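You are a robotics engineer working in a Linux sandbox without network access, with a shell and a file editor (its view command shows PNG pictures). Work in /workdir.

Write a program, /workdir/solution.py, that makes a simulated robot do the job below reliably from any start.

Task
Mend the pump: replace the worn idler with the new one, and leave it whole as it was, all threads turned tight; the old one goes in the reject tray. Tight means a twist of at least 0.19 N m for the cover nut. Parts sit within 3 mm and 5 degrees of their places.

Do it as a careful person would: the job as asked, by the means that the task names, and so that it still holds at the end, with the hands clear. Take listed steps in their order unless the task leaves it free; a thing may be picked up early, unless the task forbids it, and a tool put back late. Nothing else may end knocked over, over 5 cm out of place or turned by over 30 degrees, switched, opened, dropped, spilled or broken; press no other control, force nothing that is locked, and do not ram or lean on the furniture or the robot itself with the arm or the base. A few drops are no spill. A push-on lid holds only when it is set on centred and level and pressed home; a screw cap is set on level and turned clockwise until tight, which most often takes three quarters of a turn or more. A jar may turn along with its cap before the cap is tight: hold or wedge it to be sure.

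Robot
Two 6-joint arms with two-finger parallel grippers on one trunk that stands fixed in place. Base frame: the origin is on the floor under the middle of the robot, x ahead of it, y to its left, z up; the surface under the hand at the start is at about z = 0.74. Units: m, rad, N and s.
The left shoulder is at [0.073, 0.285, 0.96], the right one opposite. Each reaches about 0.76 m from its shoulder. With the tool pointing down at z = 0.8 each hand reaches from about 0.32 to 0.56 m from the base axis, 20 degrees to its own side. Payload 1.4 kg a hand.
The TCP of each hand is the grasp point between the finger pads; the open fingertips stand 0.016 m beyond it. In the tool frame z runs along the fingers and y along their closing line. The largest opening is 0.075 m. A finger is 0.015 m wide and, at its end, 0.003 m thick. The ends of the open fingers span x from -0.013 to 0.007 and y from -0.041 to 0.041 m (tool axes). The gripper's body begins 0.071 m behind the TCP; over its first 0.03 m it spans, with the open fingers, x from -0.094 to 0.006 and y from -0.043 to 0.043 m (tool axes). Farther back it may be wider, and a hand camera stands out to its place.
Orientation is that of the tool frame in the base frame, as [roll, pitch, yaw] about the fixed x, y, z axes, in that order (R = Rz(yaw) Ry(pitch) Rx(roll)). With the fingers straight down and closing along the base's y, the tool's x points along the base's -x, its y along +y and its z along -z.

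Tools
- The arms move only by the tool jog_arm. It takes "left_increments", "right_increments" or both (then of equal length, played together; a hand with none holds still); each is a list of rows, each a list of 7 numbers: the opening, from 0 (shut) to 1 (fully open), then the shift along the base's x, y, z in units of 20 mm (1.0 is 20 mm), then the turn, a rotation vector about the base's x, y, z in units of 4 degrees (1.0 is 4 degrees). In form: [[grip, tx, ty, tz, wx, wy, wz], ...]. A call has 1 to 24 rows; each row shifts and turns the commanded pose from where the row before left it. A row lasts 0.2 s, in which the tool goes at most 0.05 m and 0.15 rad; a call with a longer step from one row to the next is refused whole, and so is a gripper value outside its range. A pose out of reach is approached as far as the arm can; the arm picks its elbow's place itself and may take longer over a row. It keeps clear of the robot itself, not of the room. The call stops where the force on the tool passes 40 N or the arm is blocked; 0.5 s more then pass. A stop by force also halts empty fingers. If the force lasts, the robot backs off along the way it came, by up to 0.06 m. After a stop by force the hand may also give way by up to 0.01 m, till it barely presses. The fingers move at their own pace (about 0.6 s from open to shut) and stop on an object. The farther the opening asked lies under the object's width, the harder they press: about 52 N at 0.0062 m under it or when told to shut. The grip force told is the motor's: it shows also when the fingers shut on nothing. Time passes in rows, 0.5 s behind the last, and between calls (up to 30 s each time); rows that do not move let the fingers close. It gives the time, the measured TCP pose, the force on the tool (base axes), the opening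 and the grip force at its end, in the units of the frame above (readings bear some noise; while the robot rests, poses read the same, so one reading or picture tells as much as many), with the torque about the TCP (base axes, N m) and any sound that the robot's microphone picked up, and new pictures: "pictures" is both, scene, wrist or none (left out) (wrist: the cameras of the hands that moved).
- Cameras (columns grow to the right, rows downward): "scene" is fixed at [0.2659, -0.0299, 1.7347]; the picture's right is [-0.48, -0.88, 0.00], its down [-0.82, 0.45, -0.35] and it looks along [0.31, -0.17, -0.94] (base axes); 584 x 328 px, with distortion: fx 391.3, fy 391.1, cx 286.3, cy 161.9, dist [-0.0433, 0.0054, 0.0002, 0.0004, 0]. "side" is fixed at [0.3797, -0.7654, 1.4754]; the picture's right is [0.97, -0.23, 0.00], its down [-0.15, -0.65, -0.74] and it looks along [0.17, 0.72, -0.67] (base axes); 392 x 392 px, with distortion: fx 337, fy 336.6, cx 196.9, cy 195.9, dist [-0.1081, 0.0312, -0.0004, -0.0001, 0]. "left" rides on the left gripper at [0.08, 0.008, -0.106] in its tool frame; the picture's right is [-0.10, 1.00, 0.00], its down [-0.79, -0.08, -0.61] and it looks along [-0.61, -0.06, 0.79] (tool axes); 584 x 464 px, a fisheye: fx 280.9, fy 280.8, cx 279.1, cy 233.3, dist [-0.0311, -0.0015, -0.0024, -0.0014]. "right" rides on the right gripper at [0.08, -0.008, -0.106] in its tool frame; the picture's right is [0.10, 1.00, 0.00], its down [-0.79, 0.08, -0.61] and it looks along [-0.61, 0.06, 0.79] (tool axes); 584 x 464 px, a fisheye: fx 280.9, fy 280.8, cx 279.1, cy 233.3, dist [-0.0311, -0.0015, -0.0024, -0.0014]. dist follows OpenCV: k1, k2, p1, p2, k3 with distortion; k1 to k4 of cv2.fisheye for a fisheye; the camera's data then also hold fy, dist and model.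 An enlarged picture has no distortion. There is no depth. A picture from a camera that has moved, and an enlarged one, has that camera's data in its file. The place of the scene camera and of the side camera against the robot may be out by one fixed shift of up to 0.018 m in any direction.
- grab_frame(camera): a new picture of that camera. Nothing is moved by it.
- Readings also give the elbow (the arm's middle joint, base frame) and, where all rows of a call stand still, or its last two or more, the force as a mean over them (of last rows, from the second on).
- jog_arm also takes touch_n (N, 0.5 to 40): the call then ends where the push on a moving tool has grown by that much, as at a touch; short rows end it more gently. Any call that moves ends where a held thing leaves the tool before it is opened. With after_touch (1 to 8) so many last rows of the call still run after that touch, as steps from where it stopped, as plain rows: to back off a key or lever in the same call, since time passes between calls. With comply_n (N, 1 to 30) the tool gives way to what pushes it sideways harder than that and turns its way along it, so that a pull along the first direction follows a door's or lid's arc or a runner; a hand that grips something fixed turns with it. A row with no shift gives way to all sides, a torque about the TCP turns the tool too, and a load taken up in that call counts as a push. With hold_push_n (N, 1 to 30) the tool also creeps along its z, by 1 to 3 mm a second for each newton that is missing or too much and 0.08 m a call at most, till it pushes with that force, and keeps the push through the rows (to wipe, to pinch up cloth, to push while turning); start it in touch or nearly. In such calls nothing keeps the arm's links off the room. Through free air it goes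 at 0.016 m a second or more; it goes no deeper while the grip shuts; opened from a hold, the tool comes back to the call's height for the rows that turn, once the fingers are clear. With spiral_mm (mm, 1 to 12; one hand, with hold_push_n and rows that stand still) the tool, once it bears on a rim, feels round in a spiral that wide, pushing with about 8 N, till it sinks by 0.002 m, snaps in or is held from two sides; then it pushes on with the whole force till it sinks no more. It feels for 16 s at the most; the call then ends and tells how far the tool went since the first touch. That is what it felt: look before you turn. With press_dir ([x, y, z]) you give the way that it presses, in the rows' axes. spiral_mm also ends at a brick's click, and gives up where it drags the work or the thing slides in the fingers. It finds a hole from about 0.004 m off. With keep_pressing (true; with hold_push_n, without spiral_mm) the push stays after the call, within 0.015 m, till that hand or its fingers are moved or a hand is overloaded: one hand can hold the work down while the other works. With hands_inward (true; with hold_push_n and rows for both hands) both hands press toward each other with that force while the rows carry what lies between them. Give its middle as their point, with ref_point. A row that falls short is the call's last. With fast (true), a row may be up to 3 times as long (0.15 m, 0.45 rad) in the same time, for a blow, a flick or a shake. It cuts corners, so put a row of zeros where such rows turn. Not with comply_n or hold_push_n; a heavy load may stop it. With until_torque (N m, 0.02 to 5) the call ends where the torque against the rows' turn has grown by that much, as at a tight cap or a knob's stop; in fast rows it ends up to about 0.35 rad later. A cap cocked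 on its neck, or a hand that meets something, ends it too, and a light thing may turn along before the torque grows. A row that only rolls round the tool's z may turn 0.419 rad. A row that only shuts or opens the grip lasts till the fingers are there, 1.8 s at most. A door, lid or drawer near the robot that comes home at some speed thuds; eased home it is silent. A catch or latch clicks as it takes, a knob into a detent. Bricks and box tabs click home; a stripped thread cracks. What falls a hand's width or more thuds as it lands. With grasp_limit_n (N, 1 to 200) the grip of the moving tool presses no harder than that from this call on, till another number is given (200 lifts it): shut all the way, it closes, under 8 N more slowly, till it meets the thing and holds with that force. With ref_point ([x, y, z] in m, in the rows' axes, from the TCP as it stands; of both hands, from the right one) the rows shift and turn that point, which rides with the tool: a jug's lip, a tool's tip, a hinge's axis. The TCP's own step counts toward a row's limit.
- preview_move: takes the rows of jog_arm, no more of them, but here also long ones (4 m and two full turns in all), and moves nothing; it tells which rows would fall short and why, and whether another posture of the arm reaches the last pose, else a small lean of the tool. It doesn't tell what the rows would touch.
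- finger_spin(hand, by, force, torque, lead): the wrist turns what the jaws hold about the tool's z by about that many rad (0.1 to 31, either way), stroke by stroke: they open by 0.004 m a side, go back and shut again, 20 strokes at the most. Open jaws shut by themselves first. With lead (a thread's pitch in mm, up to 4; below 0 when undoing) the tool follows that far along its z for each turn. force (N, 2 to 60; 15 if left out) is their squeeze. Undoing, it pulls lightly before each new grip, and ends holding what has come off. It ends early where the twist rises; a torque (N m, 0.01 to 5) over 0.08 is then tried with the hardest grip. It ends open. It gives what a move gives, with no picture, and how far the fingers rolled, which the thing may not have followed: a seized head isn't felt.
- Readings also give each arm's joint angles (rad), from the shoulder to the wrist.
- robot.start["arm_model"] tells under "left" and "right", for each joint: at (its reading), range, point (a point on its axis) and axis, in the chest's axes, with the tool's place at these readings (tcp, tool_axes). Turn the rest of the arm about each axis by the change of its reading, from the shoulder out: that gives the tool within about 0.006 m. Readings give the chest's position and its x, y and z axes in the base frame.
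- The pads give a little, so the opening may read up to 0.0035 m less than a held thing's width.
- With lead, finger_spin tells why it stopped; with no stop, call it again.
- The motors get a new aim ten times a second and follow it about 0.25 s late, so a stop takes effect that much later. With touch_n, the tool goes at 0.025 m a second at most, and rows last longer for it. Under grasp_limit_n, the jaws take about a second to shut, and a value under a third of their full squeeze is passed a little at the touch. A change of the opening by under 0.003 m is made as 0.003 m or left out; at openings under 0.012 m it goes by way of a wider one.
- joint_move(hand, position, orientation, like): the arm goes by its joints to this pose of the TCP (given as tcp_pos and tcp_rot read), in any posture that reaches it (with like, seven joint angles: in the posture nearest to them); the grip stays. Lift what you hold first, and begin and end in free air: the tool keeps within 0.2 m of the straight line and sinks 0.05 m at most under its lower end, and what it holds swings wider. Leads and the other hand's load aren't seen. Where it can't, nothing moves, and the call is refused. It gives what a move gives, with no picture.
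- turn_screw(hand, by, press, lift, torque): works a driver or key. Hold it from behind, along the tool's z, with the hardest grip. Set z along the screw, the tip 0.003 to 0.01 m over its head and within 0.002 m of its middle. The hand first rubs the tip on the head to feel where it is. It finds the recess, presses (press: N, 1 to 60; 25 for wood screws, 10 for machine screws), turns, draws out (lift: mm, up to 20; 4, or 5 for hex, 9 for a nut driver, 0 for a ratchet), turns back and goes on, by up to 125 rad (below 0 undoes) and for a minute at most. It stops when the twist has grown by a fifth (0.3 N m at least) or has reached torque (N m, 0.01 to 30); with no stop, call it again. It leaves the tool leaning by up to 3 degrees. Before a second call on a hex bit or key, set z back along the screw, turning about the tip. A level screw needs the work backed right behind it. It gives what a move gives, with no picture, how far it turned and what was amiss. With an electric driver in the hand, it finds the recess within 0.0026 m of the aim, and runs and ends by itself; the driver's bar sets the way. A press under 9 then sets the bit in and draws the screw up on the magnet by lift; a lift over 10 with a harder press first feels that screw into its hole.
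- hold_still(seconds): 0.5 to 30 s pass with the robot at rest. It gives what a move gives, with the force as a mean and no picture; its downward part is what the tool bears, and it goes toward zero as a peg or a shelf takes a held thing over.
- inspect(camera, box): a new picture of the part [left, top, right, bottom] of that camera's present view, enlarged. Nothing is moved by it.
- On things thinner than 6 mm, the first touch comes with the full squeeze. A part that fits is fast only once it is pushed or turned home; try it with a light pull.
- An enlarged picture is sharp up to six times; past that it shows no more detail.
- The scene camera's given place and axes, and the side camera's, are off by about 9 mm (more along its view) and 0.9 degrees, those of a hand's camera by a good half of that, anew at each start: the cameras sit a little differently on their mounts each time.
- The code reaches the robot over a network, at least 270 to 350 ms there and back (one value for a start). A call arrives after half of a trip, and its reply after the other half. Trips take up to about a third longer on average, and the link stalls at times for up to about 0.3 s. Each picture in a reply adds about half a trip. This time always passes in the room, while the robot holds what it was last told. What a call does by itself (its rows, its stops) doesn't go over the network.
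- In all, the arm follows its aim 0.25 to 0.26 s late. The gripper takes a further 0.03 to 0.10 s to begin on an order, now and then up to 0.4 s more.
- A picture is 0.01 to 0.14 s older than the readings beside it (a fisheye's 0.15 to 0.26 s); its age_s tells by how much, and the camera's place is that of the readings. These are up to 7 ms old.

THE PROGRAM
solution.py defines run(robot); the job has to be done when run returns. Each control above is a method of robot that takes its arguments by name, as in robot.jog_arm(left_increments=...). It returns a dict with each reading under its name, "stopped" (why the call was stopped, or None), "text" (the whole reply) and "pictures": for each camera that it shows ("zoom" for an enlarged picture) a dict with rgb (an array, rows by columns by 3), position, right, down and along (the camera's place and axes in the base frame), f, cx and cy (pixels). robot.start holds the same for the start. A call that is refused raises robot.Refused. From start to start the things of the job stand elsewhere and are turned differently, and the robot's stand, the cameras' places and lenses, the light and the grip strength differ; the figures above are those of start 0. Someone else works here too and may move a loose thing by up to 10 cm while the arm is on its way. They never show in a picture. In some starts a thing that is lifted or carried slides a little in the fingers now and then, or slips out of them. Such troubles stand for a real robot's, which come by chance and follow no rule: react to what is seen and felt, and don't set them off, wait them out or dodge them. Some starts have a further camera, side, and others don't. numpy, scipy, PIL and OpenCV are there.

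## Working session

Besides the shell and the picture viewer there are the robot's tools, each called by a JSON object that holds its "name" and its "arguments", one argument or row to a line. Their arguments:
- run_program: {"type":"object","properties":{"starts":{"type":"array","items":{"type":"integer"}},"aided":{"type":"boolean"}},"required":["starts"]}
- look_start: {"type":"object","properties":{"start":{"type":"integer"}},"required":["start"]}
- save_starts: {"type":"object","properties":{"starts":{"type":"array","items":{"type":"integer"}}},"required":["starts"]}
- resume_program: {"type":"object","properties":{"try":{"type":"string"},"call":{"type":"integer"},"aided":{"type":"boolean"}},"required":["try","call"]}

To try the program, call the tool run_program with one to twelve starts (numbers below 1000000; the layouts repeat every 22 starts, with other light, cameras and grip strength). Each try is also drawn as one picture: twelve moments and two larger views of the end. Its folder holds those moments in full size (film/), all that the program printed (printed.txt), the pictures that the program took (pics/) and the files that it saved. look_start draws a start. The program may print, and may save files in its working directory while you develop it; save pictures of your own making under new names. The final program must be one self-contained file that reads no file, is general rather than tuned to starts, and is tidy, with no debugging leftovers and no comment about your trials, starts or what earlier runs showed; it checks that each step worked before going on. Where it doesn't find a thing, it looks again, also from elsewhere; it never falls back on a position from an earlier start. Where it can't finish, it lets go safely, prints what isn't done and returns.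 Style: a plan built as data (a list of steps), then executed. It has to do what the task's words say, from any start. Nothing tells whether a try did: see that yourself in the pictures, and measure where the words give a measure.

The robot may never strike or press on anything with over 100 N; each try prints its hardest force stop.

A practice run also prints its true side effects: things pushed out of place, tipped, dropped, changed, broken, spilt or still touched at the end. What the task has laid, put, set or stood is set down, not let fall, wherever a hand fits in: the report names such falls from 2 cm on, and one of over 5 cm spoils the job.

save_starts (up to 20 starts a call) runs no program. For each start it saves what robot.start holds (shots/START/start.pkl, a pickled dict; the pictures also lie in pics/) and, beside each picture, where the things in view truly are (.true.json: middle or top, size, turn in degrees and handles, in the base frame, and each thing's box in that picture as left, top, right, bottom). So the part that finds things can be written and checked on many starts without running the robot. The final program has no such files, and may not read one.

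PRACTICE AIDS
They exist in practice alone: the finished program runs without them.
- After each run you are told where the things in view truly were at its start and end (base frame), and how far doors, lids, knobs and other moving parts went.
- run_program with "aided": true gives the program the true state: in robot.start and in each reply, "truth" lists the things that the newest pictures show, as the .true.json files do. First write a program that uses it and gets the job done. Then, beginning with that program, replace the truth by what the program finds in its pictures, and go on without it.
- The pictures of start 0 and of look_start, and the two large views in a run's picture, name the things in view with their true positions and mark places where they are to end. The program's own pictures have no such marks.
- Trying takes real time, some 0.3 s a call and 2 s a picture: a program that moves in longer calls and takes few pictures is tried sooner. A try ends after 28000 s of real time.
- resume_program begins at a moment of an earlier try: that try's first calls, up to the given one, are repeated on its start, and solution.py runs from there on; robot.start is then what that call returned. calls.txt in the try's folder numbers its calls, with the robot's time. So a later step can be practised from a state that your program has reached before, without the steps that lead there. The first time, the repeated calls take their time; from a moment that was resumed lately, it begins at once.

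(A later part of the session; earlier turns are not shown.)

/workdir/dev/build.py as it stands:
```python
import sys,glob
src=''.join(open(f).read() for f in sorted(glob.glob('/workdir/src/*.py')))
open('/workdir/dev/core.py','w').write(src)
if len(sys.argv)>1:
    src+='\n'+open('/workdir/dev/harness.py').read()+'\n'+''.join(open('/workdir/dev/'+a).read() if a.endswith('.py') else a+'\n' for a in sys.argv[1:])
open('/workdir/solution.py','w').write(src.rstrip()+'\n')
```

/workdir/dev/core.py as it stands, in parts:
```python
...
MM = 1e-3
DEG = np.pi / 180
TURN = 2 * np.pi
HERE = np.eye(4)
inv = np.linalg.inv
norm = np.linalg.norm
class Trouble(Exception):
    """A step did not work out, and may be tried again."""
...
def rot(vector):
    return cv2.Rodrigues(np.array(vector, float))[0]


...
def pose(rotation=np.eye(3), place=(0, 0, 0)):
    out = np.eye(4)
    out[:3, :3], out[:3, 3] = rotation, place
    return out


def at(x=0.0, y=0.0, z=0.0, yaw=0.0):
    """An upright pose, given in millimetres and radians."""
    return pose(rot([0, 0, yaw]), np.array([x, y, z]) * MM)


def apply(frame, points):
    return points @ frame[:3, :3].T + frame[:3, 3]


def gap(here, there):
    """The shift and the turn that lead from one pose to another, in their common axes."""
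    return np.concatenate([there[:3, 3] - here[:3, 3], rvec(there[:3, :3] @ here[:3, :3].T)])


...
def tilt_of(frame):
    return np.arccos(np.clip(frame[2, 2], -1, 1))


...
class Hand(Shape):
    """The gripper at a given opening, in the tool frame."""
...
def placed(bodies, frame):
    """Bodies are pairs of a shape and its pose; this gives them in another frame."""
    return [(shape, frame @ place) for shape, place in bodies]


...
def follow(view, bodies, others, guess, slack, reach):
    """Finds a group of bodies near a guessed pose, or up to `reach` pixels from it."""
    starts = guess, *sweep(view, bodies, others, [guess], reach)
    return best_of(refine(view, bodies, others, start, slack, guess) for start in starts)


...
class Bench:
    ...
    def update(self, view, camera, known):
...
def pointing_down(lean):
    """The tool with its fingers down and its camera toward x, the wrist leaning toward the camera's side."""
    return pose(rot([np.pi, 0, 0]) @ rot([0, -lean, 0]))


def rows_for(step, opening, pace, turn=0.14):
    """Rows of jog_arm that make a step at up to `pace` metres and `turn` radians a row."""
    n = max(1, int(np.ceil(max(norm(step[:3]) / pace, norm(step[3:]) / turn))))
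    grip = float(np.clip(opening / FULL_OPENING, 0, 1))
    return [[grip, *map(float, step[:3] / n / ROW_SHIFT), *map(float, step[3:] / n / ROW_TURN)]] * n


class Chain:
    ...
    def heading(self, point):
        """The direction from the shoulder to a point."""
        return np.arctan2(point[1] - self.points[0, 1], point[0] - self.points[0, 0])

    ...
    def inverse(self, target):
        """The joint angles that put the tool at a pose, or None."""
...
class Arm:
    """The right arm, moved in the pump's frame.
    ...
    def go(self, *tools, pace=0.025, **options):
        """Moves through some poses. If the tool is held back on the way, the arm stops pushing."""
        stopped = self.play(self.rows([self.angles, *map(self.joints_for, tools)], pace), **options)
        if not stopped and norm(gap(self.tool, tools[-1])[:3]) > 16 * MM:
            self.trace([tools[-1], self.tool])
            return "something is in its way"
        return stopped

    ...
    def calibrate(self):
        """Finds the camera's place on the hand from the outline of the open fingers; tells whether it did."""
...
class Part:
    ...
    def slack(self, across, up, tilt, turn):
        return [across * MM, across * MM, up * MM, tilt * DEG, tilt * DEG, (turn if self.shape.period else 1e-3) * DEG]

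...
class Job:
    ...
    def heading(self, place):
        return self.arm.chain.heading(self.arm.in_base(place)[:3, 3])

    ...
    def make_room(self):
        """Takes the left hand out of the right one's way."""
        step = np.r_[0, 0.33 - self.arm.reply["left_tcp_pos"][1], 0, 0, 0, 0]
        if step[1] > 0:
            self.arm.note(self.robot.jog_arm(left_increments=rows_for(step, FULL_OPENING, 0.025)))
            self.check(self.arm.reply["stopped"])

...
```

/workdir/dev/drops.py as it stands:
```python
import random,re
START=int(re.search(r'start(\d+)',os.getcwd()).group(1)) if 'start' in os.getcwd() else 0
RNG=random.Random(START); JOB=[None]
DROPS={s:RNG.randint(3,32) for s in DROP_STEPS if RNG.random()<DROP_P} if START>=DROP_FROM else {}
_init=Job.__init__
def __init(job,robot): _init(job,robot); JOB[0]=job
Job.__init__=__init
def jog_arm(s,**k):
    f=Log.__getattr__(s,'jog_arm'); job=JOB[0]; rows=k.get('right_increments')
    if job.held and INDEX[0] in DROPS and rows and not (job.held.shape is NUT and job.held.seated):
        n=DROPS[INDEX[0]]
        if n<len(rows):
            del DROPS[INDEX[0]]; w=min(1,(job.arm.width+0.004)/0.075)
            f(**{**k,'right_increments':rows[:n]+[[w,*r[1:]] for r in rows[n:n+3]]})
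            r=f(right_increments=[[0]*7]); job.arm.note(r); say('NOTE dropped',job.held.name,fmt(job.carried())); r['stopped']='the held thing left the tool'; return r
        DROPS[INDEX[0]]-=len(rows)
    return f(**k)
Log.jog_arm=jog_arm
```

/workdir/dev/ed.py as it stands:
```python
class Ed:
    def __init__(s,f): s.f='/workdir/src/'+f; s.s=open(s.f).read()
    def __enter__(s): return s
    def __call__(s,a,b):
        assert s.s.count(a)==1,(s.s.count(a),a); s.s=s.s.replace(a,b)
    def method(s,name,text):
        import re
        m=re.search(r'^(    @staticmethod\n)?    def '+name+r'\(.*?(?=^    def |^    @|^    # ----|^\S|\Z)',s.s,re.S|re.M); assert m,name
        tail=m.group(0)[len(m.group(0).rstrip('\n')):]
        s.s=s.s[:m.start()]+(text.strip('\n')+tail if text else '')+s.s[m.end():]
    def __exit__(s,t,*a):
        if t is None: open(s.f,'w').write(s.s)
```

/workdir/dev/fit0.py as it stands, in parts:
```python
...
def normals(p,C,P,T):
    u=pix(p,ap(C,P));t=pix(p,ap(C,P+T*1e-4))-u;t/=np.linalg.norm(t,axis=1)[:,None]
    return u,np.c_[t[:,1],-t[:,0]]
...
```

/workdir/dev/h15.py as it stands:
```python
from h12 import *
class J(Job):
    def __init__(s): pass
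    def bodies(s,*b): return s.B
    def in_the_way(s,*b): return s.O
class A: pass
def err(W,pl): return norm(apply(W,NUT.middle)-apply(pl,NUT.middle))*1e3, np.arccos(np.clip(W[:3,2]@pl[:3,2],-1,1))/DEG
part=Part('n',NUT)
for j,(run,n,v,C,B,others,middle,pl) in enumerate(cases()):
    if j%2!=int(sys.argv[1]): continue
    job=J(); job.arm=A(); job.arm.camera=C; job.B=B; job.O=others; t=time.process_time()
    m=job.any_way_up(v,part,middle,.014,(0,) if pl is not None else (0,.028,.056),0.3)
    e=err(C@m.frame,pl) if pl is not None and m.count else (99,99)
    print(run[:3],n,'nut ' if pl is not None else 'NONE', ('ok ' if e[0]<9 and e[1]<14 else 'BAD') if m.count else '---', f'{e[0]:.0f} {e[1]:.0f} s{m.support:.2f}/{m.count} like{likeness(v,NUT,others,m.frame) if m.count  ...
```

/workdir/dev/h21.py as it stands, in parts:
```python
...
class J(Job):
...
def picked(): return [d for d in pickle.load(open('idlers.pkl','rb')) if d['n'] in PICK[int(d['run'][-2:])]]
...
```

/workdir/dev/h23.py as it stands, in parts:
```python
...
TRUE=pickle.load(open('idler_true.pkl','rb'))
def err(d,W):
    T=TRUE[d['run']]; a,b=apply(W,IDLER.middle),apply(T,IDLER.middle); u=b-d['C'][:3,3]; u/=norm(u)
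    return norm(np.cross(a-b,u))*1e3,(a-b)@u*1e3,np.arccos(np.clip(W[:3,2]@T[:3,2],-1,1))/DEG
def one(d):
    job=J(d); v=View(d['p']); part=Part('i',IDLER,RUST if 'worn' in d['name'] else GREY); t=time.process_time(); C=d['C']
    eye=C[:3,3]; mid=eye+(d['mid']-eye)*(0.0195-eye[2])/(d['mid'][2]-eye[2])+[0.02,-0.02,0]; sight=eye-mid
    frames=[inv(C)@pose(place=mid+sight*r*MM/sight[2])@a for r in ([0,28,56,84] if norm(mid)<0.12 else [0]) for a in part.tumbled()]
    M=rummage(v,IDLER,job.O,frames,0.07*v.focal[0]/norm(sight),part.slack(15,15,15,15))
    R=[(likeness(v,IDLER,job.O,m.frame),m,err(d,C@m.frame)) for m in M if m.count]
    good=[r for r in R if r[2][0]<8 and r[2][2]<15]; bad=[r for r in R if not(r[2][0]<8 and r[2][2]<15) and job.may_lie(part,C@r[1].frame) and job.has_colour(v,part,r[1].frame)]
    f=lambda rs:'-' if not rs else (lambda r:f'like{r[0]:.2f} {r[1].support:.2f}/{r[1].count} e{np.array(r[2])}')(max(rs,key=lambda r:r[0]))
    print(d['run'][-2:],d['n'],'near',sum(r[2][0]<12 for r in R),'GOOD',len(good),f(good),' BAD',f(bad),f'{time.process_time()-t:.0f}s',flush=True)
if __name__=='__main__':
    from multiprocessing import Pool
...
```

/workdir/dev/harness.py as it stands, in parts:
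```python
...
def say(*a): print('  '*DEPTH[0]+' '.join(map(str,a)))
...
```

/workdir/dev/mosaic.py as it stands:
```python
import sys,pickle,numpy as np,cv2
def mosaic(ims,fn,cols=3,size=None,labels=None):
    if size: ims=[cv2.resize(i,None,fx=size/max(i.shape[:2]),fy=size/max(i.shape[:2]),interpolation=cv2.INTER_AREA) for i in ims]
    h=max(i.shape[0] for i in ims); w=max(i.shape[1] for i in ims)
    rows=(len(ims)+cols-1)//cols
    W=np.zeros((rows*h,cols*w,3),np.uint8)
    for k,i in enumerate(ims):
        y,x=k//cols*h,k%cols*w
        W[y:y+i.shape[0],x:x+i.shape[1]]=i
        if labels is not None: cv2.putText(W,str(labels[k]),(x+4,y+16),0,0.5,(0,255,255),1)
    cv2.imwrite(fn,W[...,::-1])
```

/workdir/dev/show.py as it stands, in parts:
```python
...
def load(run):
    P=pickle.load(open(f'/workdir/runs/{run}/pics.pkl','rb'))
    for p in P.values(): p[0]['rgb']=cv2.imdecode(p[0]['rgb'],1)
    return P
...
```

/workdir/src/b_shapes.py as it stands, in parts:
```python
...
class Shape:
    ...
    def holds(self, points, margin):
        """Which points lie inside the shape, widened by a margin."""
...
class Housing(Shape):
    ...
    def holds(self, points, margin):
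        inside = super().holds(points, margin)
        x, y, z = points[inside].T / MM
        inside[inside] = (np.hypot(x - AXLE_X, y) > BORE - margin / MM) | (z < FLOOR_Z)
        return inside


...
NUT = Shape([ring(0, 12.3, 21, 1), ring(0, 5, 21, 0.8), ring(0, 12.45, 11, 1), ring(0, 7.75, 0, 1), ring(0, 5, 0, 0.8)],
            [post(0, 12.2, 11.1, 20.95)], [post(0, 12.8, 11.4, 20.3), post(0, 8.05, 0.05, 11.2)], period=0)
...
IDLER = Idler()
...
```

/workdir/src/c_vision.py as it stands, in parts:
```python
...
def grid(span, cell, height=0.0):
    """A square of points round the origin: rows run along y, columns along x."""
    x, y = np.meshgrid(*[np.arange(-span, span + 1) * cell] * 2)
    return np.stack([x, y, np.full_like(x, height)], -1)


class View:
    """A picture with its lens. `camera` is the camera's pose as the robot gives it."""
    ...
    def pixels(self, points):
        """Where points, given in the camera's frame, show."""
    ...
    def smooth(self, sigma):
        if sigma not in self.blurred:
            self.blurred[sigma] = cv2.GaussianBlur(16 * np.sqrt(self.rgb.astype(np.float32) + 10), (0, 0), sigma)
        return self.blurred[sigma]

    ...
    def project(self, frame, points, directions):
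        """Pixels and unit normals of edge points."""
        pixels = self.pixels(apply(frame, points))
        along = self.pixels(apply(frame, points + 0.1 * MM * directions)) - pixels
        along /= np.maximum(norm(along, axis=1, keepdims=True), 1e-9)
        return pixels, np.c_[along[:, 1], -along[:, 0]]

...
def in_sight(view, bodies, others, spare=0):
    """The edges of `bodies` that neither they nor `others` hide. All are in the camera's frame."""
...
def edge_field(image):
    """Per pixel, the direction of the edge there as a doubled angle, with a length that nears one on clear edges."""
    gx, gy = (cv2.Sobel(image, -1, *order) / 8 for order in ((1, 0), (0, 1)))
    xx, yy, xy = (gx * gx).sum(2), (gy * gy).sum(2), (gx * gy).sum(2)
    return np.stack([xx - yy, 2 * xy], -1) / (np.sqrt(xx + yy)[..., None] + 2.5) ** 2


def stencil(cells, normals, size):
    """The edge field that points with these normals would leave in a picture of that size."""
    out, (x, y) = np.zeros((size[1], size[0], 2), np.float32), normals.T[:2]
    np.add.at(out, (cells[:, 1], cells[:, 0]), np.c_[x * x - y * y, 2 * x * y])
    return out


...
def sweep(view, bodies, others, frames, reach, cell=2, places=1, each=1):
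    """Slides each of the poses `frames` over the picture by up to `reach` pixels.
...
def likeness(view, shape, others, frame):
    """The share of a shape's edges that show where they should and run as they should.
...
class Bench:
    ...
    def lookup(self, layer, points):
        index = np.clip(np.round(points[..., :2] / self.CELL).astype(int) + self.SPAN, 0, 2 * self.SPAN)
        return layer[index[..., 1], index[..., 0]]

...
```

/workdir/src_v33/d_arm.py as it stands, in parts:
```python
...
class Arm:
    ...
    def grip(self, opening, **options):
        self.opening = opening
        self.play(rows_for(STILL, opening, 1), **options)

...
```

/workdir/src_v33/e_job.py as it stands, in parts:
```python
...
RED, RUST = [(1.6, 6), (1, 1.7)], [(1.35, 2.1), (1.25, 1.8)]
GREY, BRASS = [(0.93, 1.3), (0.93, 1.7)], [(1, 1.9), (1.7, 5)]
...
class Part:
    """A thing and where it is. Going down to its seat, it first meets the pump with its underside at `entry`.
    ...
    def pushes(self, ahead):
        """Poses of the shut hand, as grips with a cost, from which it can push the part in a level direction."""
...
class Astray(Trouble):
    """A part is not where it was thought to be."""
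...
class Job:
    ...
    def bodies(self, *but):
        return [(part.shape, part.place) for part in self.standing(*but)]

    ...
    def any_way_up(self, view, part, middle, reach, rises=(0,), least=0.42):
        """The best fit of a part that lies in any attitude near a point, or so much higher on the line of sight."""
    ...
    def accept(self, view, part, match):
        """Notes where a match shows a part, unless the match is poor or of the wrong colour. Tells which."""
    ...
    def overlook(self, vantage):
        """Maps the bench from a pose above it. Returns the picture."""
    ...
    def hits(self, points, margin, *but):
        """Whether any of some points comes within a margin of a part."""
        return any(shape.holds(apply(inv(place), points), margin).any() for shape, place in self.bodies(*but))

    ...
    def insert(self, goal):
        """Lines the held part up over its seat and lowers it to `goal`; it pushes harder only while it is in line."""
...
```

```bash
cd /workdir/dev && cat > h24.py <<'E'
from h23 import *
def attitudes(step,spin):
    return [at(yaw=way) @ pose(rot([0, tilt, 0])) @ at(yaw=s - way) @ pose(place=-IDLER.middle)
                for tilt in np.arange(0, 136, step)*DEG
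                for way in np.linspace(0, TURN, max(1, round(360/step * np.sin(tilt))), endpoint=False) for s in np.arange(0,30,spin)*DEG]
VAR=[(hp,bal,pw) for hp in(0,3) for bal in(0,1) for pw in(0.5,0.7,1)]
def one(d):
    job=J(d); v=View(d['p']); t=time.process_time(); C=d['C']
    eye=C[:3,3]; mid=eye+(d['mid']-eye)*(0.0195-eye[2])/(d['mid'][2]-eye[2])+[0.02,-0.02,0]; sight=eye-mid
    frames=[inv(C)@pose(place=mid+sight*r*MM/sight[2])@a for r in ([0,20,40] if norm(mid)<0.12 else [0]) for a in attitudes(STEP,10)]
    reach=0.07*v.focal[0]/norm(sight); cell=max(2,round(v.focal[0]*0.0205/norm(sight)/DIV)); span=int(reach/cell)+1
    field=cv2.resize(edge_field(v.smooth(max(SIG,cell/2.5))),None,fx=1/cell,fy=1/cell,interpolation=cv2.INTER_AREA)
    F={hp:np.pad(cv2.GaussianBlur(field,(0,0),0.6)-(cv2.GaussianBlur(field,(0,0),hp) if hp else 0),[(2*span+2,)*2]*2+[(0,0)]) for hp in(0,3)}
    S={k:[] for k in VAR}; tp=v.pixels(apply(inv(C)@TRUE[d['run']],IDLER.middle))
    for fr in frames:
        p,q=in_sight(v,[(IDLER,fr)],[],reach)
        if len(p)<20: continue
        px,n=v.project(HERE,p,q); cells=np.floor((px+0.5)/cell).astype(int)+span+2; lo,hi=cells.min(0),cells.max(0)+1
        ways=(np.arctan2(n[:,1],n[:,0])%np.pi*6/np.pi).astype(int)%6; w=1/(np.bincount(ways)[ways]+len(ways)/12); w/=w.mean()
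        off=(tp-v.pixels(apply(fr,IDLER.middle)))/cell+span; g=grid(span,1)[...,:2]+span; dist=norm(g-off,axis=2)*cell*norm(sight)/v.focal[0]*1000
        ang=err(d,C@fr)[2]
        for hp in 0,3:
            for bal in 0,1:
                s=cv2.matchTemplate(F[hp][lo[1]:hi[1]+2*span,lo[0]:hi[0]+2*span],stencil(cells-lo,n*(np.sqrt(w)[:,None] if bal else 1),hi-lo),cv2.TM_CCORR)
                r=np.array([s[dist<6].max() if ang<20 else -1,s[dist<20].max(),s[dist>=20].max()])
                for pw in 0.5,0.7,1: S[hp,bal,pw].append(r/len(p)**pw)
    out=[]
    for k in VAR:
        s=np.array(S[k]); b=s[:,0].max(); out.append(f'{(s[:,1]>b).sum():3d}/{b/s[:,2].max():.2f}')
    print(d['run'][-2:],d['n'],cell,' '.join(out),f'{time.process_time()-t:.0f}s',flush=True)
STEP,DIV,SIG=map(float,sys.argv[1:4])
if __name__=='__main__':
    from multiprocessing import Pool
    print(VAR); cv2.setNumThreads(1); Pool(2).map(one,picked()[:-1],1)
E
OMP_NUM_THREADS=1 timeout 570 python3 h24.py 15 16 1.2
```

```text
[(0, 0, 0.5), (0, 0, 0.7), (0, 0, 1), (0, 1, 0.5), (0, 1, 0.7), (0, 1, 1), (3, 0, 0.5), (3, 0, 0.7), (3, 0, 1), (3, 1, 0.5), (3, 1, 0.7), (3, 1, 1)]
39 440 2  51/0.42  53/0.42  47/0.43  13/0.55  10/0.56  16/0.57  76/0.39  78/0.41  95/0.43   5/0.69   6/0.70  11/0.68 12s
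39 422 3  22/0.58  21/0.57  22/0.57  22/0.65  22/0.61  22/0.51  53/0.48  52/0.47  61/0.39  32/0.47  36/0.42  67/0.35 15s
39 479 2  67/0.37  64/0.38  65/0.40  86/0.39  84/0.40  80/0.42  57/0.48  50/0.49  47/0.52  16/0.61  15/0.63  14/0.66 7s
39 457 3   4/0.78   3/0.81   3/0.85   0/1.01   0/1.06   0/0.97   2/0.79   1/0.73   0/0.65   0/0.78   0/0.72   0/0.65 14s
39 574 3  13/0.64  14/0.63  17/0.63   3/0.73   3/0.72   2/0.71   3/0.58   2/0.57   0/0.55   1/0.68   0/0.69   0/0.69 13s
39 598 3  25/0.59  24/0.59  18/0.59  25/0.60  23/0.60  29/0.61  23/0.47  23/0.47  35/0.47   5/0.54   8/0.55  28/0.55 12s
40 335 3  98/0.42  94/0.43  94/0.46 130/0.45 132/0.45 153/0.47  89/0.35  91/0.36 119/0.39 176/0.43 197/0.45 145/0.49 12s
40 353 3  90/0.51  88/0.51  84/0.52  66/0.49  59/0.49  54/0.49  79/0.46  60/0.49  20/0.51  28/0.52  29/0.47  18/0.42 13s
40 372 2 123/0.46 114/0.48 102/0.52  80/0.59  87/0.59  77/0.61   2/0.84   4/0.85   4/0.87   1/0.90   1/0.87   2/0.83 8s
40 436 3   0/0.75   0/0.75   0/0.74   0/0.83   0/0.82   0/0.82   0/0.90   0/0.89   0/0.89   0/0.86   0/0.87   0/0.88 12s
40 457 2  75/0.53  73/0.53  70/0.53 137/0.47  84/0.53  34/0.64  84/0.50  43/0.57   8/0.66  50/0.57  22/0.60   6/0.60 13s
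40 464 2  76/0.48  52/0.54   5/0.62  38/0.55  15/0.61   1/0.70   6/0.63   0/0.69   0/0.80   5/0.70   1/0.77   0/0.81 15s
40 494 3 110/0.42  90/0.47  26/0.55  76/0.43  44/0.48  11/0.56  50/0.44  25/0.50  10/0.59  41/0.51  20/0.57   3/0.65 13s
43 413 6   0/0.70   0/0.72   0/0.76   0/0.93   0/0.97   0/1.02   0/0.79   0/0.82   0/0.86   0/1.09   0/1.13   0/1.18 5s
40 528 2 287/0.39 204/0.44  83/0.54 209/0.39 139/0.45  53/0.55  45/0.44  15/0.51   3/0.63  10/0.54   4/0.62   2/0.77 9s
43 435 2   3/1.01   3/1.03   3/1.06   2/1.20   2/1.23   2/1.20   0/1.22   0/1.21   0/1.03   0/1.29   0/1.16   0/0.99 4s
43 419 2   0/0.69   0/0.72   0/0.75   0/0.94   0/0.97   0/1.02   0/0.87   0/0.90   0/0.95   0/1.22   0/1.26   0/1.33 5s
```

```bash
cd /workdir/dev && python3 - <<'E'
from ed import Ed
with Ed('c_vision.py') as e:
    e('''def search(view, bodies, frame, reach''','''def evenly(normals):
    """Weights that give edges of each direction about the same say."""
    ways = (np.arctan2(normals[:, 1], normals[:, 0]) % np.pi * 6 / np.pi).astype(int) % 6
    weights = 1 / (np.bincount(ways)[ways] + len(ways) / 30)
    return weights / weights.mean()


def search(view, bodies, frame, reach''')
    e('''    ways = (np.arctan2(normals[:, 1], normals[:, 0]) % np.pi * 6 / np.pi).astype(int) % 6
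    return np.average(found, weights=1 / (np.bincount(ways)[ways] + len(ways) / 40))''','''    return np.average(found, weights=evenly(normals))''')
    e('''    field = np.pad(cv2.GaussianBlur(field, (0, 0), 0.6), [(2 * span + 2,) * 2] * 2 + [(0, 0)])
''','''    field = cv2.GaussianBlur(field, (0, 0), 0.6) - cv2.GaussianBlur(field, (0, 0), 3)
    field = np.pad(field, [(2 * span + 2,) * 2] * 2 + [(0, 0)])
''')
    e('''            pixels, normals = view.project(HERE, points, directions)
            cells =''','''            pixels, normals = view.project(HERE, points, directions)
            normals *= np.sqrt(evenly(normals))[:, None]
            cells =''')
    e("len(points) ** 0.7","len(points) ** 0.85")
    e("sweep(view, body, [], frames, reach, cell, 4, 6)","sweep(view, body, [], frames, reach, cell, 6, 10)")
with Ed('e_job.py') as e:
    e("+ DEG, TURN / 16)","+ DEG, TURN / 24)")
    e("round(18 * np.sin(tilt))","round(24 * np.sin(tilt))")
E
python3 build.py; OMP_NUM_THREADS=1 timeout 570 python3 h23.py
```

```text
39 422 near 8 GOOD 2 like0.21 0.55/121 e[ 2.9 20.4 13.4]  BAD like0.24 0.32/105 e[ 16.9 -14.9  23.3] 11s
39 440 near 6 GOOD 1 like0.52 0.80/223 e[0.2 2.3 0.4]  BAD like0.31 0.44/140 e[ 33.3 -81.  106.5] 12s
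39 479 near 7 GOOD 0 -  BAD like0.44 0.70/125 e[ 13.8 -21.3 135.6] 10s
39 457 near 7 GOOD 6 like0.46 0.74/203 e[0.1 2.1 0.5]  BAD like0.41 0.55/139 e[ 23.2  12.2 172.4] 12s
39 574 near 1 GOOD 0 -  BAD like0.42 0.68/150 e[ 20.3  18.4 173.8] 11s
39 598 near 0 GOOD 0 -  BAD like0.36 0.58/176 e[ 49.9 -24.6 134.1] 10s
40 335 near 8 GOOD 0 -  BAD like0.24 0.48/82 e[  7.6 -13.9  56.7] 11s
40 353 near 0 GOOD 0 -  BAD - 12s
40 372 near 11 GOOD 3 like0.44 0.74/214 e[ 0.7 -1.5  2. ]  BAD like0.36 0.66/209 e[  4.1  -7.4 172.6] 11s
40 436 near 7 GOOD 4 like0.42 0.67/186 e[0.4 0.9 2.9]  BAD like0.38 0.63/169 e[ 20.5 -11.9 179.6] 10s
40 457 near 2 GOOD 0 -  BAD - 11s
40 464 near 3 GOOD 0 -  BAD like0.29 0.48/77 e[ 8.8  5.2 29.7] 11s
40 528 near 15 GOOD 2 like0.44 0.58/104 e[  2.9 -24.6   8. ]  BAD like0.35 0.51/185 e[ 11.8 -28.4  99.7] 9s
40 494 near 0 GOOD 0 -  BAD - 10s
43 413 near 10 GOOD 5 like0.68 0.68/207 e[ 0.2 -5.4  1.1]  BAD like0.54 0.49/91 e[  9.7 -25.  178.6] 4s
43 419 near 10 GOOD 5 like0.72 0.85/259 e[ 0.3 -6.9  1.6]  BAD like0.52 0.67/124 e[  9.3 -25.5 177.5] 4s
43 435 near 16 GOOD 3 like0.62 0.78/233 e[ 0.  -4.6  1.8]  BAD like0.26 0.44/80 e[  5.5  -0.8 163.4] 5s
43 440 near 9 GOOD 3 like0.58 0.91/168 e[ 7.7 -3.5  0.6]  BAD like0.51 0.55/146 e[17.3 -1.  63.7] 6s
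```

```bash
cd /workdir && cat > dev/e20.py <<'E'
def EXPERIMENT(job):
    job.make_room(); arm=job.arm; arm.first_guess=HERE
    arm.go(at(340,-150,860,np.pi)@pointing_down(0)); out=[]; shown=set()
    for y in (-260,-180,-100,-20):
        for yaw in (-90,-45,0,45,90):
            for lean in (-30,-15,0,15):
                for x in (270,240,210,180):
                    T=at(x,y,752); h=arm.chain.heading(T[:3,3]); T=T@at(yaw=h+np.pi+yaw*DEG)@pointing_down(lean*DEG)
                    q=arm.chain.inverse(T)
                    lim=-1 if q is None else min((q-arm.chain.limits[:,0]).min(),(arm.chain.limits[:,1]-q).min())
                    if lim<0: out.append((x,y,yaw,lean,T,q,lim,'limit')); continue
                    r=job.robot.r.preview_move(right_increments=rows_for(gap(arm.read,T),0.075,1,3))
                    out.append((x,y,yaw,lean,T,q,lim,r['text']))
                    k=''.join(c for c in r['text'] if not c.isdigit())[:90]
                    if k not in shown and len(shown)<6: shown.add(k); say('NOTE',x,y,yaw,lean,r['text'].replace('\n',' | '))
    pickle.dump(out,open('prev.pkl','wb'))
E
python3 dev/build.py e20.py
```

```text
(no output)
```

{"name": "run_program", "arguments": {
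  "starts": [44],
  "aided": true
}}

```text
start 44: the program ran to its end; ended at 110 s after 322 calls; force stops 0; side effects: none; picture: runs/035_start44/film.png
truly, at the start (base frame, m): idler middle [0.614, -0.168, 0.76], turned -140.0 degrees; pump cover middle [0.47, -0.2, 0.792], turned -90.0 degrees; pump pulley middle [0.47, -0.182, 0.83], turned -90.0 degrees; cover nut middle [0.47, -0.142, 0.806], turned -90.0 degrees; cover nut middle [0.47, -0.258, 0.806], turned -90.0 degrees; worn idler middle [0.471, -0.219, 0.784], turned 75.0 degrees; pump scrap top [0.495, 0.07, 0.744], turned -87.0 degrees; reject tray middle [0.495, 0.07, 0.754], turned -87.0 degrees; safety goggles middle [0.625, -0.46, 0.777], turned -102.0 degrees
truly, at the end (base frame, m): driving gear middle [0.47, -0.182, 0.801], turned -90.0 degrees; idler middle [0.614, -0.168, 0.76], turned -140.0 degrees; pump cover middle [0.47, -0.2, 0.792], turned -90.0 degrees; pump pulley middle [0.47, -0.182, 0.83], turned -90.0 degrees; cover nut middle [0.47, -0.142, 0.806], turned -90.0 degrees; cover nut middle [0.47, -0.258, 0.806], turned -90.0 degrees; worn idler middle [0.471, -0.219, 0.784], turned 75.0 degrees; pump scrap top [0.495, 0.07, 0.744], turned -87.0 degrees; reject tray middle [0.495, 0.07, 0.754], turned -87.0 degrees; rubber mallet middle [0.655, 0.13, 0.769], turned -86.0 degrees; safety goggles middle [0.625, -0.46, 0.777], turned -102.0 degrees
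NOTE 270 -260 -90 -30 every row is in reach
NOTE 210 -260 -90 -30 right hand would fall short: row 1 (row 1: the arm would meet the robot's body; short by 0.007 m and 0.052 rad; no clear posture reaches the last pose from here; it does with the
```

```bash
cd /workdir/dev && python3 - <<'E'
import pickle,re,numpy as np
O=pickle.load(open('../runs/035_start44/prev.pkl','rb'))
D={o[:4]:o for o in O}
def c(o): return '_' if o[7]=='limit' else '.' if 'every row' in o[7] else 'B' if 'body' in o[7] else '?'
for y in (-260,-180,-100,-20):
    print('y',y)
    for yaw in(-90,-45,0,45,90): print(f'{yaw:4d}',' '.join(''.join(c(D[x,y,yaw,l]) for x in(270,240,210,180)) for l in(-30,-15,0,15)))
for k in (240,-100,0,0),(210,-100,90,0),(240,-100,-90,0): print(D[k][7])
E
```

```text
y -260
 -90 ..BB ..BB ..BB ..BB
 -45 .... .... .BBB BBBB
   0 .... .... .BBB BBBB
  45 ...B ...B ..BB ..BB
  90 ..BB ..BB ..BB ..BB
y -180
 -90 ...B ...B ..BB .BBB
 -45 .... .... .BBB BBBB
   0 ...B ...B ..BB BBBB
  45 ..BB ..BB ..BB ..BB
  90 .BBB .BBB .BBB .BBB
y -100
 -90 .... ...B ..BB .BBB
 -45 .... .... .BBB BBBB
   0 ...B ...B ..BB .BBB
  45 ..BB ..BB ..BB ..BB
  90 .BBB BBBB .BBB .BBB
y -20
 -90 .... .... .BBB BBBB
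 -45 .... .... .BBB BBBB
   0 ...B ..BB ..BB ..BB
  45 ..BB ..BB ..BB ..BB
  90 BBBB BBBB BBBB .BBB
every row is in reach
right hand would fall short: row 1 (row 1: the arm would meet the robot's body; short by 0.046 m and 0.646 rad; no clear posture reaches the last pose from here)
every row is in reach
```

View /workdir/start0/pics/000_side.png

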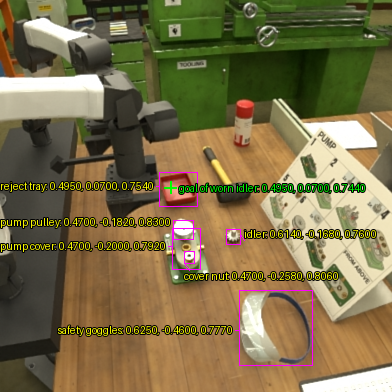

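```bash
cd /workdir/dev && python3 - <<'E'
from core import *
import pickle
O=[o for o in pickle.load(open('../runs/035_start44/prev.pkl','rb')) if o[7]!='limit']
ok=np.array(['every row' in o[7] for o in O]); T=np.array([o[4] for o in O])
P=np.array([(x,y,z) for x in range(-120,121,20) for y in range(-60,61,20) for z in range(-260,1,20)])*MM
X=(T[:,0,:3]@P.T+T[:,0,3:4])  # sample x point
cam=T[:,0,:3]@np.array([.08,-.008,-.106])+T[:,0,3]
print(ok.sum(),'now',((T[:,0,3]>.283)&(cam>.198)).sum())
thr=X[~ok].max(0); n=(X[ok]>thr).sum(0); i=n.argmax(); print('one',P[i],thr[i],n[i])
best=[]
for c in np.arange(.13,.21,.005):
    bad=~ok&(cam>c); thr=X[bad].max(0); n=((X>thr)&(cam>c)[:,None]).sum(0); i=n.argmax(); print(round(c,3),P[i],thr[i].round(3),n[i])
for o,c,k in zip(O,cam,ok):
    if o[1]==-100 and o[3] in(-15,0) and o[2] in(-45,0): print(o[:4],round(c,3),k)
E
```

```text
157 now 0
one [-0.02 -0.02 -0.14] 0.26602413780804407 107
0.13 [-0.02 -0.02 -0.14] 0.266 107
0.135 [-0.02 -0.02 -0.14] 0.266 107
0.14 [-0.02 -0.02 -0.14] 0.266 107
0.145 [-0.02 -0.02 -0.14] 0.266 107
0.15 [-0.02 -0.02 -0.14] 0.266 107
0.155 [-0.02 -0.02 -0.14] 0.266 107
0.16 [-0.02 -0.02 -0.14] 0.266 107
0.165 [-0.02 -0.02 -0.14] 0.266 103
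0.17 [-0.02  0.   -0.14] 0.256 101
0.175 [-0.04  0.   -0.22] 0.255 110
0.18 [-0.04  0.   -0.22] 0.255 107
0.185 [-0.04  0.   -0.08] 0.238 120
0.19 [-0.04 -0.02 -0.06] 0.253 116
0.195 [-0.06  0.   -0.02] 0.226 110
0.2 [-0.08  0.02 -0.02] 0.199 105
0.205 [-0.08  0.02 -0.02] 0.199 99
(270, -100, -45, -15) 0.22 True
(240, -100, -45, -15) 0.191 True
(210, -100, -45, -15) 0.162 True
(180, -100, -45, -15) 0.134 True
(270, -100, -45, 0) 0.19 True
(240, -100, -45, 0) 0.161 False
(210, -100, -45, 0) 0.132 False
(180, -100, -45, 0) 0.104 False
(270, -100, 0, -15) 0.239 True
(240, -100, 0, -15) 0.213 True
(210, -100, 0, -15) 0.186 True
(180, -100, 0, -15) 0.161 False
(270, -100, 0, 0) 0.218 True
(240, -100, 0, 0) 0.192 True
(210, -100, 0, 0) 0.168 False
(180, -100, 0, 0) 0.146 False
```

```bash
cd /workdir/dev && python3 - <<'E'
from core import *
import pickle
O=[o for o in pickle.load(open('../runs/035_start44/prev.pkl','rb')) if o[7]!='limit']
ok=np.array(['every row' in o[7] for o in O]); T=np.array([o[4] for o in O])
P=np.array([(x,y,z) for x in range(-100,121,20) for y in range(-60,61,20) for z in range(-260,1,20)])*MM
X=(T[:,0,:3]@P.T+T[:,0,3:4]); res=[]
for j in np.flatnonzero((P[:,0]>.03)&(P[:,2]<-.07)&(P[:,2]>-.19)&(abs(P[:,1])<.03)):
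  for c in np.arange(.14,.24,.004):
    a=X[:,j]>c; bad=~ok&a
    if not bad.any(): continue
    thr=X[bad].max(0); n=((X>thr)&a[:,None]).sum(0); i=n.argmax(); res.append((n[i],str(P[j]),round(c,3),str(P[i]),thr[i].round(3)))
for r in sorted(res)[-12:]: print(r)
for pa,ca,pb,cb in (((80,-8,-130),.18,(-44,-20,-150),.265),((80,-8,-130),.18,(-44,-20,-150),.27)):
    m=np.minimum(T[:,0,:3]@pa*MM+T[:,0,3]-ca,T[:,0,:3]@pb*MM+T[:,0,3]-cb); print((m[ok]>0).sum(),np.sort(m[~ok])[-6:].round(3),np.sort(m[ok])[:6].round(3))
print(max(o[5][2] for o,k in zip(O,ok) if k),min(o[5][2] for o,k in zip(O,ok) if not k))
E
```

```text
(np.int64(132), '[ 0.1  -0.02 -0.18]', np.float64(0.16), '[-0.04  0.   -0.08]', np.float64(0.238))
(np.int64(133), '[ 0.04  0.   -0.14]', np.float64(0.212), '[-0.06  0.   -0.02]', np.float64(0.226))
(np.int64(133), '[ 0.06  0.   -0.18]', np.float64(0.196), '[-0.04  0.   -0.08]', np.float64(0.238))
(np.int64(133), '[ 0.06  0.02 -0.18]', np.float64(0.204), '[-0.08 -0.02 -0.02]', np.float64(0.228))
(np.int64(133), '[ 0.08  0.   -0.18]', np.float64(0.18), '[-0.04  0.   -0.08]', np.float64(0.238))
(np.int64(135), '[ 0.04  0.   -0.16]', np.float64(0.208), '[-0.04  0.   -0.08]', np.float64(0.238))
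(np.int64(135), '[ 0.04  0.   -0.18]', np.float64(0.208), '[-0.04  0.   -0.08]', np.float64(0.238))
(np.int64(135), '[ 0.06  0.   -0.16]', np.float64(0.192), '[-0.04  0.   -0.08]', np.float64(0.238))
(np.int64(135), '[ 0.06  0.   -0.18]', np.float64(0.192), '[-0.04  0.   -0.08]', np.float64(0.238))
(np.int64(135), '[ 0.08  0.   -0.18]', np.float64(0.176), '[-0.04  0.   -0.08]', np.float64(0.238))
(np.int64(140), '[ 0.04  0.   -0.18]', np.float64(0.216), '[-0.06  0.   -0.02]', np.float64(0.226))
(np.int64(143), '[ 0.04  0.   -0.16]', np.float64(0.212), '[-0.06  0.   -0.02]', np.float64(0.226))
106 [-0.008 -0.006 -0.004 -0.002  0.001  0.003] [-0.059 -0.044 -0.044 -0.043 -0.043 -0.04 ]
99 [-0.012 -0.009 -0.008 -0.004 -0.002  0.003] [-0.064 -0.049 -0.044 -0.043 -0.043 -0.04 ]
2.773794868543673 1.313608002690859
```

```bash
cd /workdir/dev && python3 - <<'E'
from ed import Ed
with Ed('d_arm.py') as e:
    e('''STILL = np.zeros(6)
''','''STILL = np.zeros(6)
HAND_SIDES, STAND_X = np.array([(40, 0, -160), (-60, 0, -20)]) * MM, np.array([0.212, 0.226])
''')
    e("and the hand from the robot's trunk.","and the hand from the robot's stand.")
    e('''        trunk = min(target[0, 3] - 0.27, (target @ self.mount)[0, 3] - 0.185)
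        return min((angles - low).min(), (high - angles).min(), angles[2] - 0.45, 3 * trunk)''','''        stand = (apply(target, HAND_SIDES)[:, 0] - STAND_X).min()
        return min((angles - low).min(), (high - angles).min(), angles[2] - 0.45, 3 * stand)''')
with Ed('e_job.py') as e:
    e.method('may_lie','''
    def may_lie(self, part, place):
        """Whether a loose part can be at a pose: on the bench or on another part, but not inside one."""
        core, hull = apply(place, part.shape.core()), apply(place, part.shape.hull())
        borne = abs(hull[:, 2].min()) < 15 * MM or self.hits(np.vstack([core, hull]) - [0, 0, 8 * MM], 6 * MM, part)
        return borne and all(shape.holds(apply(inv(there), core), 0).mean() < 0.1 for shape, there in self.bodies(part))
''')
    e("if rating < (0.58 if shape is NUT else 0.42) and","if rating < (0.58 if shape is NUT or tilt_of(guess) > DEG else 0.42) and")
    e('''                         possible)
        return any(''','''                         possible)
        if part.dropped:
            guesses.insert(0, part.seat)
        return any(''')
    e('''            if self.accept(view, part, self.any_way_up(view, part, place, reach, rises, 0.42 + norm(place - last) / 3)):
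                return True
        return False''','''            if self.accept(view, part, self.any_way_up(view, part, place, reach, rises, 0.42 + norm(place - last) / 3)):
                return True
        return False''')
    e('''        """Looks for a lost part from one place after another, first toward where it was."""''','''        """Looks for a lost part from one place after another. Each new search for it begins at the next place."""''')
    e('''        for vantage in vantages:
            view = self.overlook(vantage)
            if (part''','''        for _ in vantages:
            view = self.overlook(vantages[part.searches % len(vantages)])
            part.searches += 1
            if (part''')
    e("        self.lost = self.dropped = False\n","        self.lost, self.dropped, self.searches = False, False, 0\n")
    e("self.held, self.grip, grip.tool = part, grip, inv(in_hand)","self.held, self.grip, grip.tool, part.searches = part, grip, inv(in_hand), 0")
    e('''raise Trouble(f"there is no way to grip the {part.name}")''','''raise Astray(part, "cannot be gripped as it seems to lie")''')
    e('''                for cost, push in part.pushes(ahead):
                    options.append((cost + 100 * max(0, 0.03 - self.bench.lookup(clearance, path[-1][:3, 3])),
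                                    part.place, push))
''','''                end = path[-1][:3, 3]
                awkward = 100 * max(0, 30 * MM - self.bench.lookup(clearance, end)) + 20 * max(0, norm(end) - 0.15)
                for cost, push in part.pushes(ahead):
                    options.append((cost + awkward, part.place, push))
''')
E
python3 build.py; cat > h25.py <<'E'
from h23 import *
def one(d):
    job=J(d); v=View(d['p']); part=Part('i',IDLER,RUST if 'worn' in d['name'] else GREY); t=time.process_time(); C=d['C']
    eye=C[:3,3]; ray=C[:3,:3]@np.r_[(v.size/2-v.centre)/v.focal,1]; mid=eye+ray*(0.0195-eye[2])/ray[2]
    if ray[2]>-0.3: return
    m=job.any_way_up(v,part,mid,0.07,np.array([0,28,56] if norm(mid)<0.17 else [0])*MM,0.3); W=C@m.frame
    if m.count: print(d['run'][-2:],d['n'],'in ' if d['inside'] else 'OUT',f'{m.support:.2f}/{m.count} like{likeness(v,IDLER,job.O,m.frame):.2f}',np.array(err(d,W)),apply(W,IDLER.middle)*1000,f'tilt{tilt_of(W)/DEG:.0f} px/mm {v.focal[0]/m.frame[2,3]/1000:.1f}',flush=True)
if __name__=='__main__':
    from multiprocessing import Pool
    D=[d for d in pickle.load(open('idlers.pkl','rb')) if not d['inside']][::2]; print(len(D))
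    cv2.setNumThreads(1); Pool(2).map(one,D,1)
E
OMP_NUM_THREADS=1 timeout 570 python3 h25.py
```

```text
98
39 426 OUT 0.58/220 like0.37 [377.   79.   67.2] [376.3 186.1  40. ] tilt46 px/mm 2.7
39 424 OUT 0.61/155 like0.33 [227.7  19.3  45.4] [-188.5  -31.7   22. ] tilt128 px/mm 4.3
39 429 OUT 0.50/146 like0.35 [223.5  29.   45.4] [-188.6   -9.1   24.7] tilt128 px/mm 1.9
39 439 OUT 0.53/175 like0.42 [270.  179.9  84.8] [-72.3 314.8  31.3] tilt31 px/mm 4.2
39 464 OUT 0.57/198 like0.34 [214.1  34.5 129.7] [-179.8  -23.4   60.1] tilt43 px/mm 2.1
39 575 OUT 0.56/178 like0.38 [369.5 -46.9  66.7] [386.4 130.1  40.9] tilt42 px/mm 1.9
39 601 OUT 0.59/201 like0.33 [ 92.5 -47.7 134.2] [-50.  -51.7  54. ] tilt85 px/mm 3.9
39 603 OUT 0.57/211 like0.37 [320.9 139.4 107.1] [211.9 308.8  19.2] tilt143 px/mm 1.6
40 426 OUT 0.54/172 like0.45 [284.5  94.   70.5] [ -14.3 -293.6   23.9] tilt37 px/mm 1.6
40 491 OUT 0.65/226 like0.38 [251.1 -28.2  93.1] [-227.2  -33.2    9.4] tilt127 px/mm 1.9
43 399 OUT 0.60/174 like0.42 [225.6 140.3  99.9] [-120.5  377.1   33.7] tilt28 px/mm 4.0
43 401 OUT 0.57/190 like0.41 [237.4 135.4  99.8] [-139.9  371.8   35.3] tilt28 px/mm 3.9
43 446 OUT 0.57/167 like0.43 [114.6 103.7  95.1] [ 18.1 315.2  21.5] tilt33 px/mm 4.3
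43 462 OUT 0.64/187 like0.34 [  69.7 -177.    69.1] [ -1.9 -18.1  66.3] tilt61 px/mm 3.8
43 467 OUT 0.56/186 like0.34 [  92.  -160.3   63.9] [ 13.7 -16.   62.2] tilt68 px/mm 3.2
```

```bash
cd /workdir/dev && cp ../solution_clean_034.py core33.py && cat > h26.py <<'E'
from show import *
import core,core33,random,collections
NAMES={'housing':'BASE','driving gear':'DRIVE','tray':'TRAY','pulley':'PULLEY','first nut':'NUT','second nut':'NUT','cover':'COVER','worn idler':'IDLER','new idler':'IDLER'}
def one(run):
    P=load(run); txt=open(f'../runs/{run}/log.txt').read(); import re
    sees=[int(x) for x in re.findall(r'see #(\d+)',txt)]; rng=np.random.default_rng(0); out=collections.defaultdict(list)
    for n in sees[::4]:
        p,s=P[n]
        if s is None: continue
        C=s['tool']@s['mount']; a=rng.uniform(0,TURN)
        for M in core33,core:
            sh=lambda n:getattr(M,NAMES[n]); v=M.View(p)
            fx=[(sh(k),pl) for k,(pl,st) in s['parts'].items() if pl is not None and st and NAMES[k] not in('IDLER','DRIVE')]
            O=[(M.Hand(s['width']),inv(s['mount']))]; H=[(sh(s['held']),inv(s['mount'])@s['in_hand'])] if s['held'] else []
            f=inv(C); g=pose(place=np.r_[np.cos(a),np.sin(a),0]*18*f[2,3]/v.focal[0])@f@at(z=2,yaw=0.5*DEG)
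            r=M.follow(v,fx,O+H,g,M.PUMP_SLACK,24); out['pump',M.__name__].append(norm((r.frame-f)[:2,3])<1.5e-3)
            if H and n-1 in P:
                v=M.View(P[n-1][0]); f=H[0][1]; g=pose(place=np.r_[np.cos(a),np.sin(a),0.3]*0.004)@f@pose(rot([0,0.03,0]))
                r=M.follow(v,[(H[0][0],HERE)],O+M.placed(fx,inv(C)),g,M.Part('',H[0][0]).slack(2,2,2,2),50); out[NAMES[s['held']],M.__name__].append(norm((r.frame-f)[:2,3])<1.5e-3)
    first=min(P); st=pickle.load(open(f'../runs/{run}/state_1.pkl','rb'))
    for M in core33,core:
        arm=M.Arm.__new__(M.Arm); arm.__dict__.update(st['arm']); arm.look=lambda *a:M.View(P[first][0]); out['cal',M.__name__].append(arm.calibrate() and norm((arm.mount-s['mount'])[:3,3])<5e-4)
    return dict(out)
if __name__=='__main__':
    from multiprocessing import Pool
    cv2.setNumThreads(1); T=collections.defaultdict(list)
    for o in Pool(2).map(one,[f'031_start{i}' for i in range(26,38)],1):
        for k,v in o.items(): T[k]+=v
    for k in sorted(T): print(k,sum(T[k]),len(T[k]))
E
OMP_NUM_THREADS=1 timeout 570 python3 h26.py; sed -i "s/part=Part('n',NUT)/part=Part('n',NUT,BRASS)/" h15.py; (OMP_NUM_THREADS=1 timeout 300 python3 h15.py 0 > a0.txt 2>&1 & OMP_NUM_THREADS=1 timeout 300 python3 h15.py 1 > a1.txt 2>&1; wait); cat a0.txt a1.txt | grep -c " ok "; cat a0.txt a1.txt | grep -v " ok \|NONE ---"
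```

```text
48
030 552 nut  BAD 10 175 s0.73/156 like0.48 [-195.   -0.    3.] tilt117 9s
030 644 nut  --- 99 99 s0.00/0 like0.00 [-247. -177.  139.] tilt133 8s
030 541 nut  BAD 5 178 s0.73/178 like0.58 [-187.   -6.    9.] tilt110 8s
030 557 nut  BAD 17 56 s0.54/71 like0.36 [-180.   -4.   23.] tilt107 8s
030 674 nut  BAD 3 18 s0.87/101 like0.89 [-223. -117.   13.] tilt60 10smultiprocessing.pool.RemoteTraceback: 
"""
Traceback (most recent call last):
  File "/workdir/dev/h26.py", line 5, in one
    P=load(run); txt=open(f'../runs/{run}/log.txt').read(); import re
  File "/workdir/dev/show.py", line 8, in load
    P=pickle.load(open(f'/workdir/runs/{run}/pics.pkl','rb'))
                  ~~~~^^^^^^^^^^^^^^^^^^^^^^^^^^^^^^^^^^^^^^
FileNotFoundError: [Errno 2] No such file or directory: '/workdir/runs/031_start27/pics.pkl'
"""

The above exception was the direct cause of the following exception:

Traceback (most recent call last):
  File "/workdir/dev/h26.py", line 27, in <module>
    for o in Pool(2).map(one,[f'031_start{i}' for i in range(26,38)],1):
             ~~~~~~~~~~~^^^^^^^^^^^^^^^^^^^^^^^^^^^^^^^^^^^^^^^^^^^^^^^
FileNotFoundError: [Errno 2] No such file or directory: '/workdir/runs/031_start27/pics.pkl'
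```

```bash
cd /workdir/dev && ls ../runs/03[13]*/pics.pkl | wc -l; sed -i "s/\[f'031_start{i}' for i in range(26,38)\]/[f.split('\/')[2] for f in __import__('glob').glob('..\/runs\/03[13]*\/pics.pkl')]/" h26.py; OMP_NUM_THREADS=1 timeout 570 python3 h26.py;  cat a0.txt a1.txt | grep -c "nut "; cat a0.txt a1.txt | grep -c NONE
```

```text
23
53
5multiprocessing.pool.RemoteTraceback: 
"""
Traceback (most recent call last):
  File "/workdir/dev/h26.py", line 22, in one
    arm=M.Arm.__new__(M.Arm); arm.__dict__.update(st['arm']); arm.look=lambda *a:M.View(P[first][0]); out['cal',M.__name__].append(arm.calibrate() and norm((arm.mount-s['mount'])[:3,3])<5e-4)
                                                                                                                                   ~~~~~~~~~~~~~^^
  File "/workdir/dev/core33.py", line 839, in calibrate
    body, frame = [(hand, HERE)], inv(self.told_mount)
                                      ^^^^^^^^^^^^^^^
AttributeError: 'Arm' object has no attribute 'told_mount'
"""

The above exception was the direct cause of the following exception:

Traceback (most recent call last):
  File "/workdir/dev/h26.py", line 27, in <module>
    for o in Pool(2).map(one,[f.split('/')[2] for f in __import__('glob').glob('../runs/03[13]*/pics.pkl')],1):
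             ~~~~~~~~~~~^^^^^^^^^^^^^^^^^^^^^^^^^^^^^^^^^^^^^^^^^^^^^^^^^^^^^^^^^^^^^^^^^^^^^^^^^^^^^^^^^^^^^^
AttributeError: 'Arm' object has no attribute 'told_mount'
```

```bash
cd /workdir/dev && sed -i "s/arm.__dict__.update(st\['arm'\]);/arm.__dict__.update(st['arm']); arm.told_mount=arm.mount;/" h26.py; OMP_NUM_THREADS=1 timeout 570 python3 h26.py 2>&1 | tail -14
```

```text
('COVER', 'core') 25 27
('COVER', 'core33') 27 27
('IDLER', 'core') 18 18
('IDLER', 'core33') 18 18
('NUT', 'core') 126 126
('NUT', 'core33') 126 126
('PULLEY', 'core') 21 21
('PULLEY', 'core33') 21 21
('cal', 'core') 23 23
('cal', 'core33') 23 23
('pump', 'core') 827 857
('pump', 'core33') 832 857
```

```bash
cd /workdir/dev && python3 - <<'E'
from ed import Ed
with Ed('c_vision.py') as e:
    e("cv2.GaussianBlur(field, (0, 0), 0.6) - cv2.GaussianBlur(field, (0, 0), 3)","cv2.GaussianBlur(field, (0, 0), 0.6) - sharpen * cv2.GaussianBlur(field, (0, 0), 3)")
    e("cell=2, places=1, each=1):","cell=2, places=1, each=1, sharpen=False):")
    e("reach, cell, 6, 10)","reach, cell, 6, 10, sharpen=True)")
E
python3 build.py; OMP_NUM_THREADS=1 timeout 570 python3 h26.py 2>&1 | tail -14 | tr '\n' ';'
```

```text
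('COVER', 'core') 27 27;('COVER', 'core33') 27 27;('IDLER', 'core') 18 18;('IDLER', 'core33') 18 18;('NUT', 'core') 126 126;('NUT', 'core33') 126 126;('PULLEY', 'core') 21 21;('PULLEY', 'core33') 21 21;('cal', 'core') 23 23;('cal', 'core33') 23 23;('pump', 'core') 828 857;('pump', 'core33') 832 857;
```

```bash
cd /workdir/dev && python3 - <<'E'
from ed import Ed
with Ed('c_vision.py') as e:
    e("normals *= np.sqrt(evenly(normals))[:, None]","normals *= np.sqrt(evenly(normals))[:, None] if sharpen else 1")
    e('''    Returns those that fit best: `each` of them for each of so many `places`."""''','''    Returns those that fit best: `each` of them for each of so many `places`. With `sharpen`, grain and long straight
    edges count for less."""''')
E
sed -i 's/if RNG.random()<DROP_P}/if RNG.random()<DROP_P.get(s,0)}/; s/for s in DROP_STEPS/for s in range(19)/' drops.py
python3 build.py "DROP_P={3:.25,6:.25,7:.8,9:.8,11:.3,12:.2,13:.2,17:.4};DROP_FROM=0" drops.py
```

```text
(no output)
```

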